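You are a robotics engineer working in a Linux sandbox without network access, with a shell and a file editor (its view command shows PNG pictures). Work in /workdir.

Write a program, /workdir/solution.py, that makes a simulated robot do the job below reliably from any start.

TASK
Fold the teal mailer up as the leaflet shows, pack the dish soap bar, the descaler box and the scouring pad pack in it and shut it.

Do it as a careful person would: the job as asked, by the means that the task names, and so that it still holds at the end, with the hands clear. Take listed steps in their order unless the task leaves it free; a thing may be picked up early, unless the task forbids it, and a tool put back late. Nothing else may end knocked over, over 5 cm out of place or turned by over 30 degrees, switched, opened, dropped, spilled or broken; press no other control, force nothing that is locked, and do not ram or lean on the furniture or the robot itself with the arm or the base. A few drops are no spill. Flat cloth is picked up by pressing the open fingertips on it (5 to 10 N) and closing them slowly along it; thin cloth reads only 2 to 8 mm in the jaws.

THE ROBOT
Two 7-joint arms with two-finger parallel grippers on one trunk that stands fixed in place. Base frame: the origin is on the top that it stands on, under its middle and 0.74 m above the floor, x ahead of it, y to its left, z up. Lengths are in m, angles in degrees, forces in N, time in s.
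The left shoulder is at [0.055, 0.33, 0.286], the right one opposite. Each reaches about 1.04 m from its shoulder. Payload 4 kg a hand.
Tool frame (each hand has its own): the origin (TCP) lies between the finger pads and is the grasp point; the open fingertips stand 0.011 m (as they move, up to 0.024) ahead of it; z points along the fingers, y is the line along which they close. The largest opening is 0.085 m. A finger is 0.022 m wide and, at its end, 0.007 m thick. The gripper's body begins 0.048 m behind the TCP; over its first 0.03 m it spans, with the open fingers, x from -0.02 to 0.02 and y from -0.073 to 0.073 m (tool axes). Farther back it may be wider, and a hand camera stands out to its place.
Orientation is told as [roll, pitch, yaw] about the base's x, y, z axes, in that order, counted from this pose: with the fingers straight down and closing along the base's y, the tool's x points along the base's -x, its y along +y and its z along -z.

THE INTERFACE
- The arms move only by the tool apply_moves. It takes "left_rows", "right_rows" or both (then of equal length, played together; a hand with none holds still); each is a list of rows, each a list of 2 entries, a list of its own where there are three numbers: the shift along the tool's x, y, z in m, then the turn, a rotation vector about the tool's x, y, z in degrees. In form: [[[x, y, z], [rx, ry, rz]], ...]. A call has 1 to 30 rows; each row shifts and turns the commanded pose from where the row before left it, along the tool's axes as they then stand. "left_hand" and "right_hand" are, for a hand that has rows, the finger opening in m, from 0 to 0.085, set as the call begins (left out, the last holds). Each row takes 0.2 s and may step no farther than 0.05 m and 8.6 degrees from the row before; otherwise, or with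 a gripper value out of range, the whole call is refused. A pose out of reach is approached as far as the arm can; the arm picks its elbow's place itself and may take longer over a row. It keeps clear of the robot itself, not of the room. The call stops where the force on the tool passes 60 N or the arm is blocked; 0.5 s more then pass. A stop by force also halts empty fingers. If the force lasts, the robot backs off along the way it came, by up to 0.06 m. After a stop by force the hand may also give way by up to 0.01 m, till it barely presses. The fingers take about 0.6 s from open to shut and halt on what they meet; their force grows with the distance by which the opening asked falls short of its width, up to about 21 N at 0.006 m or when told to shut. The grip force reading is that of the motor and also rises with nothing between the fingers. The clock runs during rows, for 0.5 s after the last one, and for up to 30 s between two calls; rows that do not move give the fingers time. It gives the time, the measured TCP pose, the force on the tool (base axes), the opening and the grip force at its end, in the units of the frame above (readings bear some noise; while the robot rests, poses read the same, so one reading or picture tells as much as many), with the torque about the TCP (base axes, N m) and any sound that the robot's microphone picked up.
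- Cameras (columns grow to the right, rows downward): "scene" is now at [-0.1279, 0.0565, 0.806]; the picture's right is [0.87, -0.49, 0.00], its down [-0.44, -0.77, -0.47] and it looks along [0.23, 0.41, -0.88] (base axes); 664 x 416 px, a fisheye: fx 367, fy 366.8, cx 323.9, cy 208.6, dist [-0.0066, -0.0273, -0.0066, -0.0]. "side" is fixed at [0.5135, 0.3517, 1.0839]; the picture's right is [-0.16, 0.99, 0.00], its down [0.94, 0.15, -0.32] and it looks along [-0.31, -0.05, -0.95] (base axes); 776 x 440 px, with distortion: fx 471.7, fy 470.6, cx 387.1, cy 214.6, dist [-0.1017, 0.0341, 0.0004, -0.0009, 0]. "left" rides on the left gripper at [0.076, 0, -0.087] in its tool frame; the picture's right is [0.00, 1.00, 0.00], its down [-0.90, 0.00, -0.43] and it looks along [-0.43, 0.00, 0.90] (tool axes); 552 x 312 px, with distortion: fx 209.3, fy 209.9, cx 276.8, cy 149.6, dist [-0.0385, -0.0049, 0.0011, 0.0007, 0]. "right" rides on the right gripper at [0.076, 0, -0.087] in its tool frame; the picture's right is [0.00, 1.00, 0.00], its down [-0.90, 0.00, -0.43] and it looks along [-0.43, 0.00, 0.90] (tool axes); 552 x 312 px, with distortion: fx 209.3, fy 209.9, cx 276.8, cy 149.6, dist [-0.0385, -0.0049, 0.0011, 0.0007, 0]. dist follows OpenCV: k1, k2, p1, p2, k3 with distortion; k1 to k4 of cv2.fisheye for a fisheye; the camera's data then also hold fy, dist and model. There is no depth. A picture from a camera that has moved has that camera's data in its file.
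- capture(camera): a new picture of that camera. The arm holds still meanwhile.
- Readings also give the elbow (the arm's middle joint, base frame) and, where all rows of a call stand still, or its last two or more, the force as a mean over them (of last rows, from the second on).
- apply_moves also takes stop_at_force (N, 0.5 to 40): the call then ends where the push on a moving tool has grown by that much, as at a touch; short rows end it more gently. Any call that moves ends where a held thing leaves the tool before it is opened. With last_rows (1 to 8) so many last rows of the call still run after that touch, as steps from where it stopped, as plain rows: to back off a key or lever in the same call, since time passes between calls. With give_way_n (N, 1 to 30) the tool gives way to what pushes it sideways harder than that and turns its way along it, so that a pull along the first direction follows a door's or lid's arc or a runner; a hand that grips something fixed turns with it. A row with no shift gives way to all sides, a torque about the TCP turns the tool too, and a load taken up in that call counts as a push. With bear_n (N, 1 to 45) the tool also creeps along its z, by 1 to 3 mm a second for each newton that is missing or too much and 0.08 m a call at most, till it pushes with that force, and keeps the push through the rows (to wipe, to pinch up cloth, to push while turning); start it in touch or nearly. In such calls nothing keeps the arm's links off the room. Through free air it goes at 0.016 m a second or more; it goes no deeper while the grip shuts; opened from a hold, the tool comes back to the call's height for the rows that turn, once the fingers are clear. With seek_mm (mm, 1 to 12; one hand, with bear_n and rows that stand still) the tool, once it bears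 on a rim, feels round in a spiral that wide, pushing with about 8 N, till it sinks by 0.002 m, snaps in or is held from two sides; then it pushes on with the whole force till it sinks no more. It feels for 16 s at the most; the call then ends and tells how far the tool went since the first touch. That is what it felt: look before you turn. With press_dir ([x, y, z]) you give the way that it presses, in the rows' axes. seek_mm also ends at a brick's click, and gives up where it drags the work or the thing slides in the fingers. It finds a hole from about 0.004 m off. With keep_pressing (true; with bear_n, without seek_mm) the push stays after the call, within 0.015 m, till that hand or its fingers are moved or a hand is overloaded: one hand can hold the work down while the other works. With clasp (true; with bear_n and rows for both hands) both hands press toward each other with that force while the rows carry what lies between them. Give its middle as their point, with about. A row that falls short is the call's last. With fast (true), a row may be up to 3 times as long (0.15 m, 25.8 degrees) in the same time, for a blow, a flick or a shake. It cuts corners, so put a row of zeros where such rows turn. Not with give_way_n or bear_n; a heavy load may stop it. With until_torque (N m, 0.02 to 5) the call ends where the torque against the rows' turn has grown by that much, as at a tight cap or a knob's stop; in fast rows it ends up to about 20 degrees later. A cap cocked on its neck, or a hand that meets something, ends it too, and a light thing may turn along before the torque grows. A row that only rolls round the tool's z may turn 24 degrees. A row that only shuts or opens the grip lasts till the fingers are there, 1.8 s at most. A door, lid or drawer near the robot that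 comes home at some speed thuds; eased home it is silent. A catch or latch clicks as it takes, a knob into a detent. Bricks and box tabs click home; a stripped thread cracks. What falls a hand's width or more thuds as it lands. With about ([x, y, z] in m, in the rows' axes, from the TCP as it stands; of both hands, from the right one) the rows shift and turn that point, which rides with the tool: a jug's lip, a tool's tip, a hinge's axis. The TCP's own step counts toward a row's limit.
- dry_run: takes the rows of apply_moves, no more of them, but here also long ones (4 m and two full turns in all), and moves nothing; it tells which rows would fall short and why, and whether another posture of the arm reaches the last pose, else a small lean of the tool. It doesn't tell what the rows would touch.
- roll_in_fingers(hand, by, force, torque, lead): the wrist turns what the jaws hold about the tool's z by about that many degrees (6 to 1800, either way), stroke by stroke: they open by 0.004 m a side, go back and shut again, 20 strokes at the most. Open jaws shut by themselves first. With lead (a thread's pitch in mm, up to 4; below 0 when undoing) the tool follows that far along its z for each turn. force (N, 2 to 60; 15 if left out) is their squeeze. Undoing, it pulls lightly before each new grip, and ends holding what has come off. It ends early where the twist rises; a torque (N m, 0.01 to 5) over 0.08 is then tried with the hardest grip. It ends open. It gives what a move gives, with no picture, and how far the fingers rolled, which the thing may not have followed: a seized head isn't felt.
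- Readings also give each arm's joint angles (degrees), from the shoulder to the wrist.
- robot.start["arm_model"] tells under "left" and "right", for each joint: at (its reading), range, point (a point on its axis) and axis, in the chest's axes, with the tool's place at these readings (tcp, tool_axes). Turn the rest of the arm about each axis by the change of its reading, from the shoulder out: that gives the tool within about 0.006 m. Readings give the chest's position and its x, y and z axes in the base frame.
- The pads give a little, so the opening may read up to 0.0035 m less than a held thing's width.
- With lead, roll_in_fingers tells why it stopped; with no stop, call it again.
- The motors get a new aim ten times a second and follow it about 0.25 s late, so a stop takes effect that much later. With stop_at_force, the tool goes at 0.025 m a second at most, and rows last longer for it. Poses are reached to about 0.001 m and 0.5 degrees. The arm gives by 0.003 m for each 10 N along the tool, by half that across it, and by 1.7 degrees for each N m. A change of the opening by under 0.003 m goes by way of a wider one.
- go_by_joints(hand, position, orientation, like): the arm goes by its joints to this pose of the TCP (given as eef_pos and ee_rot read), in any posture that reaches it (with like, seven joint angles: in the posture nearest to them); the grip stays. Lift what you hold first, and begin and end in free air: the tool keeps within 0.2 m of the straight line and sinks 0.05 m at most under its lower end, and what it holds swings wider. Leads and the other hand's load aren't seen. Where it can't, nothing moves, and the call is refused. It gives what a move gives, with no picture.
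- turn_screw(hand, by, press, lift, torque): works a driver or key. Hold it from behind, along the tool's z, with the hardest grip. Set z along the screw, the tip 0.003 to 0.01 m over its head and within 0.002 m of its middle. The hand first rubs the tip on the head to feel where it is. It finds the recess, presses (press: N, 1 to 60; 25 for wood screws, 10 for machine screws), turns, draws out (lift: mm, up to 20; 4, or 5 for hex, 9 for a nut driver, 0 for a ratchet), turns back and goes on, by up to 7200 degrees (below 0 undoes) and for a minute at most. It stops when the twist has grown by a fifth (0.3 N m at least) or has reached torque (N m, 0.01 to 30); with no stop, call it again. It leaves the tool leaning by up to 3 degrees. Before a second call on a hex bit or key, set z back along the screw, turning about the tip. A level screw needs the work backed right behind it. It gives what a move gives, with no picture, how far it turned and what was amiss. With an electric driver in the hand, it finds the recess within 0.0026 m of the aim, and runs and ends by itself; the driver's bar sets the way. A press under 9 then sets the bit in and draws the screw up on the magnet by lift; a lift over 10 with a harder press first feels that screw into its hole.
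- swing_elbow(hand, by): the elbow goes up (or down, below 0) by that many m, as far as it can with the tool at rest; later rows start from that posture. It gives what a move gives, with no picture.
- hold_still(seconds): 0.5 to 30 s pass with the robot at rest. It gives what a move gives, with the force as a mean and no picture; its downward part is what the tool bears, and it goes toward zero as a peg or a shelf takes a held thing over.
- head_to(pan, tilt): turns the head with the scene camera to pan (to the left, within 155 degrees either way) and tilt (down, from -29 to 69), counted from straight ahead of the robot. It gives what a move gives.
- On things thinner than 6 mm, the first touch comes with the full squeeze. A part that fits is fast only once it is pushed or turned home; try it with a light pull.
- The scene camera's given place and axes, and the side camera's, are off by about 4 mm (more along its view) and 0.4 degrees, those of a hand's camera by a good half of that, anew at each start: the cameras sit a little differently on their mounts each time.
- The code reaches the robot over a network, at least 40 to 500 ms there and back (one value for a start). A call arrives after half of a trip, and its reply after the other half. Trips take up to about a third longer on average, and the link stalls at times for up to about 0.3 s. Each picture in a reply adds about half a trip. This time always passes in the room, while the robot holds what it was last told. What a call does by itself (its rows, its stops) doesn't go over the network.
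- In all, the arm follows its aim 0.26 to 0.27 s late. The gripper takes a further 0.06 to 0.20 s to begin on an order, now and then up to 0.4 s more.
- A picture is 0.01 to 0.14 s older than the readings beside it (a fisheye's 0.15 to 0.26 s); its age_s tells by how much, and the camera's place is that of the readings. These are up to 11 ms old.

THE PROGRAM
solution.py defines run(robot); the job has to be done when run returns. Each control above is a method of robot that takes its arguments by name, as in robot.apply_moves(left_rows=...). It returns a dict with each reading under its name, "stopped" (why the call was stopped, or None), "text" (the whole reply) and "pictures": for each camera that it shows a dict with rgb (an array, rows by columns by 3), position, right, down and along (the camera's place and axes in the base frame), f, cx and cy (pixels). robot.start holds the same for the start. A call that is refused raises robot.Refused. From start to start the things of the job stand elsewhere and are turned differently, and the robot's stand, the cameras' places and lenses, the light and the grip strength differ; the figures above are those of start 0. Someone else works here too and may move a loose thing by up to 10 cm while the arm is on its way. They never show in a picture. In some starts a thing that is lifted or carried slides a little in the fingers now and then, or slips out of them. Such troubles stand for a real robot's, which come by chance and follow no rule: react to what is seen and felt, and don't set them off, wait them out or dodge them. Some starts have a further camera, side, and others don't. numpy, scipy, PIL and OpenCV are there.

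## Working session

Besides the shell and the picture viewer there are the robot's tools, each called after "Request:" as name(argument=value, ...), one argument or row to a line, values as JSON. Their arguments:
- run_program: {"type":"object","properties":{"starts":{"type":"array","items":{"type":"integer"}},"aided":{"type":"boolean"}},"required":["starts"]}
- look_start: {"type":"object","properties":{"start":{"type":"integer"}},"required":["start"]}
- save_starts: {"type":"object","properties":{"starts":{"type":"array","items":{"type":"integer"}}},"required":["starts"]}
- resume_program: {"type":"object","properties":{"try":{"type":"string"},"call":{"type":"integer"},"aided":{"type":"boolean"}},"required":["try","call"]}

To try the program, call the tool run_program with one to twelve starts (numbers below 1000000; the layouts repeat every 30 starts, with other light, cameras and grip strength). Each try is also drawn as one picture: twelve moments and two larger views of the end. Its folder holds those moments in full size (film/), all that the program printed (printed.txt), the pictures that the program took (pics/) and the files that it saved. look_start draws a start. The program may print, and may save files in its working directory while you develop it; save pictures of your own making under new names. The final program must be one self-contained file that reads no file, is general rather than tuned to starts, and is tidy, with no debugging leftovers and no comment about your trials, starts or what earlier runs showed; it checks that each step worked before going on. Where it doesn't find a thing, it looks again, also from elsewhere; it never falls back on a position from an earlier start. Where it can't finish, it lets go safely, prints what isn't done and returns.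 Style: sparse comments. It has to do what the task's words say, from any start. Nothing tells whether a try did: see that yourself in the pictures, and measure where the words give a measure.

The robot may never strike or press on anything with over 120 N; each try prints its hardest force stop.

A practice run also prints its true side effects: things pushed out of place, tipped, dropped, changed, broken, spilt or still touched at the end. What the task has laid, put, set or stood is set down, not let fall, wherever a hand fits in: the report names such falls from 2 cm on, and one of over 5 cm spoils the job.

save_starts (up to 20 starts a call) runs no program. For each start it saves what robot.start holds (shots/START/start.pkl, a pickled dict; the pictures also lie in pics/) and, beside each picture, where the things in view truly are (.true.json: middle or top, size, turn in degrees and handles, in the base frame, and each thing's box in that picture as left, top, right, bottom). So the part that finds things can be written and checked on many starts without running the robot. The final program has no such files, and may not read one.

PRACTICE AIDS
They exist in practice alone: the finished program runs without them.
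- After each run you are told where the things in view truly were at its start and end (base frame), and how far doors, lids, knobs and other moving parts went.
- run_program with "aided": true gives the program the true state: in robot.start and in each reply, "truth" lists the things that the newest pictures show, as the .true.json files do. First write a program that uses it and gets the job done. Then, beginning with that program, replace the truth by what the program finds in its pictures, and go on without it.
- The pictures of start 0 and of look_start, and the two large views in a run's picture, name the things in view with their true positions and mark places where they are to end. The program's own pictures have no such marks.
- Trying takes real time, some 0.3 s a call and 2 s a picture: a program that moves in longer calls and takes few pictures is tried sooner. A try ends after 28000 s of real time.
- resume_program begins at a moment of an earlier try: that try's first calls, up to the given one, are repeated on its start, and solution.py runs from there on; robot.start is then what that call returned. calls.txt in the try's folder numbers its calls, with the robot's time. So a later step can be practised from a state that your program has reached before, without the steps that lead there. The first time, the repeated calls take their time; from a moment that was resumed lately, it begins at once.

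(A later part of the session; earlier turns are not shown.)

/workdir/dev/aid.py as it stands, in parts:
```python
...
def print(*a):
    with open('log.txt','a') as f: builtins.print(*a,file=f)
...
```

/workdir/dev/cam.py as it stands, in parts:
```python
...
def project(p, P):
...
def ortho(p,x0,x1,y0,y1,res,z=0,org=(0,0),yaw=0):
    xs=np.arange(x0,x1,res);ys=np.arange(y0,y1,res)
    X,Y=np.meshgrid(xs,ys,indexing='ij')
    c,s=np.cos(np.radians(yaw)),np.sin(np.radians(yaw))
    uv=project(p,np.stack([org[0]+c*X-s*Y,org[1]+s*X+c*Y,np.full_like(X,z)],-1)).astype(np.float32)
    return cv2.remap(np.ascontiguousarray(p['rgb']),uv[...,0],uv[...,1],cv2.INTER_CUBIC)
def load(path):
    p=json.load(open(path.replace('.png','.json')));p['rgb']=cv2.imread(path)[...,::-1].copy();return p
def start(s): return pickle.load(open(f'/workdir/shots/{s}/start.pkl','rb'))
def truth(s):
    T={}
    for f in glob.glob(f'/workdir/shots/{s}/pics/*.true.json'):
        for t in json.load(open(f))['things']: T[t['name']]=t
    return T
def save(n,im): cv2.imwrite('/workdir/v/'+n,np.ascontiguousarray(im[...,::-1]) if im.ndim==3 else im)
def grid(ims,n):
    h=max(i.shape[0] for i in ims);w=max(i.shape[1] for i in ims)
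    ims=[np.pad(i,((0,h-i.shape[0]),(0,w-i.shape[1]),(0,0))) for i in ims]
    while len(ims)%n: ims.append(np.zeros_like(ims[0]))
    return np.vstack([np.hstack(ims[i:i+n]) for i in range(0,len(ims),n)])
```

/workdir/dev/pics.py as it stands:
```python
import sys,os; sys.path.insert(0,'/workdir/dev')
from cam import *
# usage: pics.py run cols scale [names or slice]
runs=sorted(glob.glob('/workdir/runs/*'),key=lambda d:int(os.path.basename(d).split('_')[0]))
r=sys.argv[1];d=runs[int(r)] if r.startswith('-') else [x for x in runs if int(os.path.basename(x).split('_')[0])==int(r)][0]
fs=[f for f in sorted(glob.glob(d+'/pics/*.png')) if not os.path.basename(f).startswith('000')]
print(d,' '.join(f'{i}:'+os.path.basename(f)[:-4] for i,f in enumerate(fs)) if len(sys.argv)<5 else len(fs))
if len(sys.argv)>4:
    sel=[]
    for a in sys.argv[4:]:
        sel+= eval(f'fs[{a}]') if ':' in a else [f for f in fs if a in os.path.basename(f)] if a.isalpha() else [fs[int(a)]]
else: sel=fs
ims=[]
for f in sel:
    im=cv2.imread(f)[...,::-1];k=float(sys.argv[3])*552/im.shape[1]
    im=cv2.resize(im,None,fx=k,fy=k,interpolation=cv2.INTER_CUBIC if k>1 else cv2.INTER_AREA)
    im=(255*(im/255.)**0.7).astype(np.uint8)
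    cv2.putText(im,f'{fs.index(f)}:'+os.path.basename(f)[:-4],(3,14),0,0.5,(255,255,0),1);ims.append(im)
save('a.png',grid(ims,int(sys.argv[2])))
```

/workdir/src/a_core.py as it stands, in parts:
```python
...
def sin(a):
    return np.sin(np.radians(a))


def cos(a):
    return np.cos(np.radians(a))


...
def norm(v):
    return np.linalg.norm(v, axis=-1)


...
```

Request:
resume_program(
  try="057_start20",
  call=647,
  aided=true,
)

```text
start 20: the program ran to its end; ended at 1460 s after 19 calls; force stops 0; side effects: none; picture: runs/058_start20/film.png
truly, at the start (base frame, m): teal mailer middle [0.253, -0.019, 0.002], turned 93.0 degrees; dish soap bar middle [0.254, 0.475, 0.009], turned 57.0 degrees; teal mailer inside top [0.249, -0.02, 0.003], turned 93.0 degrees; descaler box middle [-0.003, 0.202, 0.008], turned 38.0 degrees; scouring pad pack middle [0.221, 0.384, 0.008], turned -179.0 degrees; teal mailer front wall middle [0.342, -0.015, 0.002], turned to -0.0 degrees (shut 90.0, open 0.0); teal mailer right front ear middle [0.335, 0.098, 0.002], turned to -0.0 degrees (shut 90.0, open 0.0); teal mailer left front ear middle [0.346, -0.128, 0.002], turned to -0.0 degrees (shut 90.0, open 0.0); teal mailer right outer wall middle [0.247, 0.11, 0.002], turned to -0.0 degrees (shut 90.0, open 0.0); teal mailer right wall top middle [0.245, 0.15, 0.002], turned to 0.0 degrees (shut 90.0, open 0.0); teal mailer left outer wall middle [0.26, -0.149, 0.002], turned to -0.0 degrees (shut 90.0, open 0.0); teal mailer back wall middle [0.164, -0.024, 0.002], turned to -0.0 degrees (shut 90.0, open 0.0); teal mailer right inner wall middle [0.243, 0.189, 0.002], turned to 0.0 degrees (shut 90.0, open 0.0); teal mailer right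 back ear middle [0.16, 0.089, 0.002], turned to 0.0 degrees (shut 90.0, open 0.0); teal mailer left wall top middle [0.262, -0.189, 0.002], turned to 0.0 degrees (shut 90.0, open 0.0); teal mailer left back ear middle [0.171, -0.137, 0.002], turned to 0.0 degrees (shut 90.0, open 0.0)
truly, at the end (base frame, m): teal mailer inside top [0.288, -0.193, 0.003], turned 29.0 degrees; teal mailer lid middle [0.287, -0.192, 0.075], turned to 92.4 degrees (shut 90.0, open 0.0); teal mailer tuck flap middle [0.313, -0.238, 0.043], turned to 86.9 degrees (shut 90.0, open 0.0); teal mailer front wall middle [0.316, -0.243, 0.038], turned to 89.9 degrees (shut 90.0, open 0.0); teal mailer left wall top middle [0.211, -0.241, 0.075], turned to 78.6 degrees (shut 90.0, open 0.0); teal mailer right wall top middle [0.369, -0.153, 0.075], turned to 78.5 degrees (shut 90.0, open 0.0); teal mailer right lid wing middle [0.358, -0.152, 0.048], turned to 91.9 degrees (shut 90.0, open 0.0); teal mailer left inner wall middle [0.215, -0.239, 0.04], turned to 100.7 degrees (shut 90.0, open 0.0); teal mailer right inner wall middle [0.365, -0.154, 0.04], turned to 100.8 degrees (shut 90.0, open 0.0); teal mailer back wall middle [0.263, -0.149, 0.038], turned to 86.9 degrees (shut 90.0, open 0.0); teal mailer left outer wall middle [0.208, -0.242, 0.038], turned to 89.7 degrees (shut 90.0, open 0.0); teal mailer right outer wall middle [0.372, -0.151, 0.038], turned to 89.7 degrees (shut 90.0, open 0.0); teal mailer right back ear middle [0.353, -0.125, 0.038], turned to 89.5 degrees (shut 90.0, open 0.0); union nut middle [0.31, 0.32, 0.013], turned 92.0 degrees
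truly, parts that move: teal mailer front wall turns from 90 (shut) to 0 (open) degrees: -0 at the start, -0 to 90 on the way, 89.9 at the end; teal mailer right front ear turns from 90 (shut) to 0 (open) degrees: -0 at the start, -0 to -0 on the way, -0 at the end; teal mailer left front ear turns from 90 (shut) to 0 (open) degrees: -0 at the start, -0 to 89.5 on the way, 89.5 at the end; teal mailer right outer wall turns from 90 (shut) to 0 (open) degrees: -0 at the start, -0 to 89.7 on the way, 89.7 at the end; teal mailer right wall top turns from 90 (shut) to 0 (open) degrees: 0 at the start, 0 to 78.5 on the way, 78.5 at the end; teal mailer left outer wall turns from 90 (shut) to 0 (open) degrees: -0 at the start, -0 to 89.7 on the way, 89.7 at the end; teal mailer back wall turns from 90 (shut) to 0 (open) degrees: -0 at the start, -0 to 87.3 on the way, 86.9 at the end; teal mailer right inner wall turns from 90 (shut) to 0 (open) degrees: 0 at the start, 0 to 100.8 on the way, 100.8 at the end
```

```bash
cd /workdir; dev/log; python3 dev/pics.py -1 3 0.8 2 4 6
```

```text
/workdir/runs/058_start20 666 1460.0 s capture
100 #4 t1433 L-0.3,-0.4,-0.1 R1.6,1.9,2.1 M289,-195,29 fr=90 ba=87 li=79 tu=97 be+=90 w+=92 s+=90 t+=78 i+=101 fe-=90 w-=92 s-=90 t-=79 i-=101
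90 #6 t1435 L0.1,0.4,-0.5 R-1.3,0.0,1.4 M289,-195,29 li=85 tu=93
80 #8 t1436 L-0.6,0.7,-0.4 R0.3,-0.1,0.3 M289,-195,29 li=91 tu=88
5 0.0739 #10 t1439 L-0.0,0.1,0.1 R0.1,-0.1,1.3 M289,-195,29 li=94 tu=85
12 0.0707 #12 t1441 L0.0,0.0,-0.1 R-0.4,2.0,9.4 M289,-195,29 li=96
up #15 t1444 L-0.1,-0.2,-0.4 R-0.6,-0.8,0.1 M290,-197,29 li=92 tu=87
later #19 t1460 L-0.0,-0.0,0.0 R0.1,-0.1,-0.0 M290,-197,29 
/workdir/runs/058_start20 10
```

View /workdir/v/a.png

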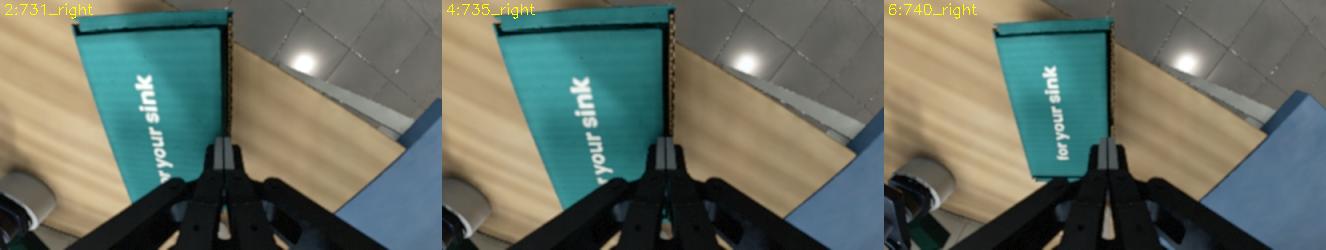

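```bash
cd /workdir
python3 - <<'E'
import sys;sys.path.insert(0,'dev')
from cam import *
ims=[]
for s in (0,8,16,26):
    P,T=pickle.load(open(f'runs/054_start{s}/survey.pkl','rb'))
    ims+=[cv2.resize(p['rgb'],(500,int(500*p['rgb'].shape[0]/p['rgb'].shape[1])),interpolation=cv2.INTER_AREA) for p in P]
save('a.png',grid(ims,3));print({k:v for k,v in P[1].items() if k!='rgb'})
E
```

```text
{'position': array([0.4964, 0.2796, 0.4411]), 'right': array([ 0.    , -1.    , -0.0015]), 'down': array([-9.012e-01, -7.000e-04,  4.333e-01]), 'along': array([-0.4333,  0.0013, -0.9012]), 'f': 209.3, 'cx': 276.8, 'cy': 149.6, 'fy': 209.9, 'dist': array([-0.0385, -0.0049,  0.0011,  0.0007,  0.    ]), 'model': 'radial', 'age_s': 0.07}
```

View /workdir/v/a.png

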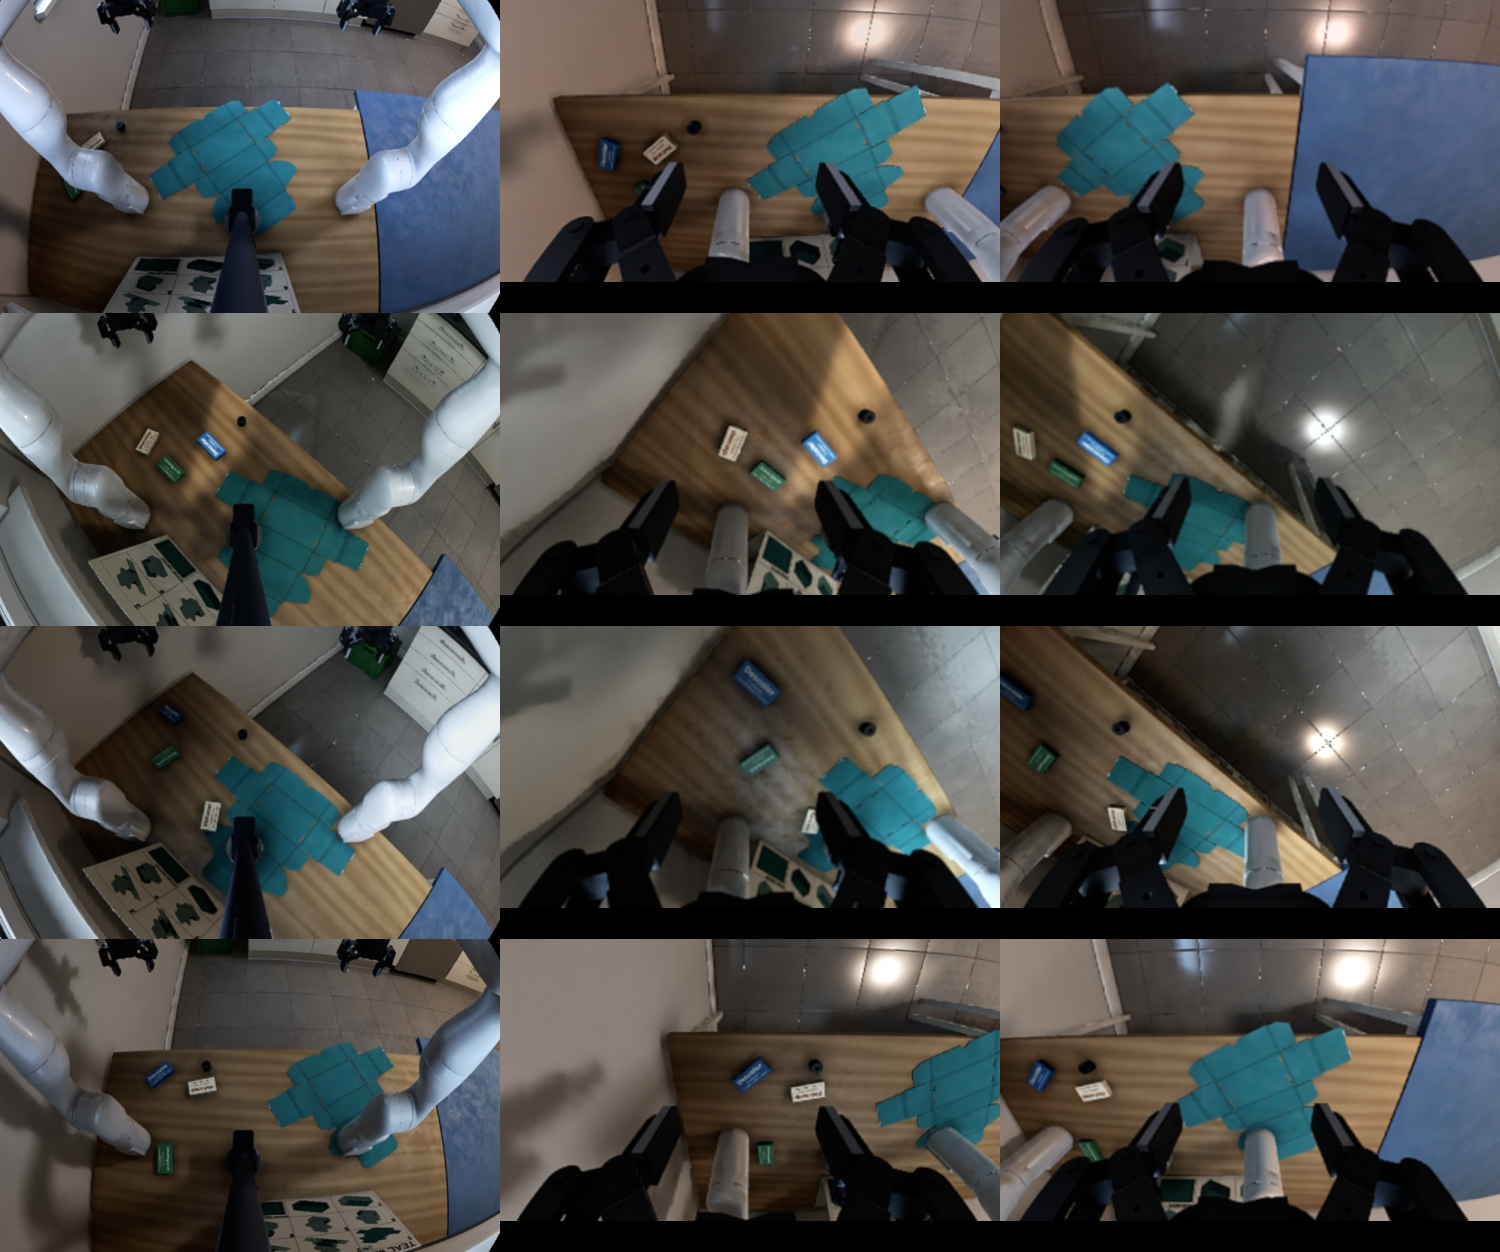

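```bash
cd /workdir; python3 - <<'E'
import sys;sys.path.insert(0,'dev')
from cam import *
from scipy.optimize import least_squares
def tri(s,obs):
    P,T=pickle.load(open(f'runs/054_start{s}/survey.pkl','rb'))
    r=least_squares(lambda x:np.concatenate([project(P[i],x)-np.array(uv)*P[i]['rgb'].shape[1]/500 for i,uv in obs]),[0.2,-0.1,0]);return np.round(r.x,3),round(np.abs(r.fun).max(),1)
print('blue',tri(0,[(0,(356,90)),(2,(307,56))]),tri(26,[(0,(418,1038-939)),(2,(427,999-939))]))
print('leaflet',tri(8,[(0,(168,536-313)),(1,(268,531-313))]),tri(16,[(0,(159,844-626)),(1,(262,833-626))]))
S={}
for s in range(40):
    r=start(s);T=truth(s)
    for c,p in r['pictures'].items():
        if c=='side':continue
        vis={t['name']:t for t in json.load(open(f'shots/{s}/pics/000_{c}.true.json'))['things']}
        for k in ('dish soap bar','descaler box','scouring pad pack','union nut','teal mailer front wall','teal mailer right outer wall'):
            if k in vis and 'box' in vis[k]:
                t=vis[k];a=np.radians(t.get('yaw',0));R=np.array([[np.cos(a),-np.sin(a)],[np.sin(a),np.cos(a)]]);sz=np.array(t['size']) if 'teal' not in k else np.array([.05,.05,.003])
                g=np.stack(np.meshgrid(np.linspace(-.4,.4,9),np.linspace(-.35,.35,5)),-1).reshape(-1,2)
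                for kk,gg,z in((k[:11],g,sz[2]),)+((('wood',g*.5+[0,1.6],0),) if k=='union nut' else ()):
                    uv=np.round(project(p,np.c_[gg*sz[:2]@R.T+t['centre'][:2],g[:,0]*0+z])).astype(int)
                    if uv.min()<0 or uv[:,0].max()>=p['rgb'].shape[1] or uv[:,1].max()>=p['rgb'].shape[0]:continue
                    v=p['rgb'][uv[:,1],uv[:,0]].astype(float)+4
                    S.setdefault(kk,[]).append([np.median(np.log(v[:,0]/v[:,1])),np.median(np.log(v[:,2]/v[:,1])),np.median(v[:,1])])
np.set_printoptions(suppress=True,precision=2,linewidth=200)
for k,v in S.items():print(k,len(v),*np.percentile(v,[0,5,50,95,100],axis=0).T)
E
```

```text
blue (array([ 0.475, -0.421,  0.001]), np.float64(0.2)) (array([ 0.472, -0.716, -0.019]), np.float64(3.0))
leaflet (array([-0.003,  0.222,  0.01 ]), np.float64(0.3)) (array([ 0.015,  0.253, -0.016]), np.float64(3.3))
dish soap b 50 [-0.05 -0.01  0.05  0.16  0.21] [-0.29 -0.25 -0.12 -0.03  0.03] [ 42.    80.45 130.5  174.65 208.  ]
scouring pa 44 [-0.73 -0.69 -0.57 -0.36 -0.31] [-0.38 -0.36 -0.26 -0.16 -0.08] [ 42.   60.3  85.5 132.4 152. ]
teal mailer 111 [-1.27 -1.16 -1.02 -0.88 -0.79] [-0.02  0.02  0.1   0.18  0.2 ] [ 52.   67.5  99.  136.  164. ]
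descaler bo 54 [-0.69 -0.65 -0.51 -0.25 -0.02] [0.05 0.2  0.38 0.49 0.52] [ 33.   39.9  71.5 117.4 133. ]
union nut 74 [-0.29 -0.2  -0.06  0.14  0.25] [-0.34 -0.11  0.12  0.23  0.3 ] [ 7.    8.65 15.   27.7  38.  ]
wood 70 [-0.66  0.06  0.2   0.28  0.3 ] [-0.46 -0.43 -0.34 -0.23 -0.07] [ 31.   39.9  75.  110.1 133. ]
```

```bash
cd /workdir; python3 - <<'E'
import sys;sys.path.insert(0,'dev')
from cam import *
ims=[]
for k in ('dish soap bar','descaler box','scouring pad pack','union nut'):
    L=[]
    for s in range(40):
        r=start(s)
        for c in('left','right'):
            vis={t['name']:t for t in json.load(open(f'shots/{s}/pics/000_{c}.true.json'))['things']}
            if k in vis and 'box' in vis[k]:L.append((np.linalg.norm(r['pictures'][c]['position']-np.array(vis[k]['centre'])),r['pictures'][c],vis[k]))
    for s in (0,8,16,26):
        P,T=pickle.load(open(f'runs/054_start{s}/survey.pkl','rb'));L+=[(0,P[1],T[k]),(0.01,P[0],T[k])]
    L.sort(key=lambda x:x[0]);L=(L*2)[:10]
    for d,p,t in L: ims.append((255*(ortho(p,-.07,.07,-.06,.06,.001,t['size'][2],t['centre'],t['yaw'])/255.)**.7).astype(np.uint8))
fs=sorted(glob.glob('runs/055*/pics/*_left.png'))[1:]
top=np.hstack([cv2.resize(load(f)['rgb'][:,76:476],(400,312)) for f in (fs[0],fs[3],fs[5])])
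save('a.png',np.vstack([grid(ims,10),top]))
E
```

```text
(no output)
```

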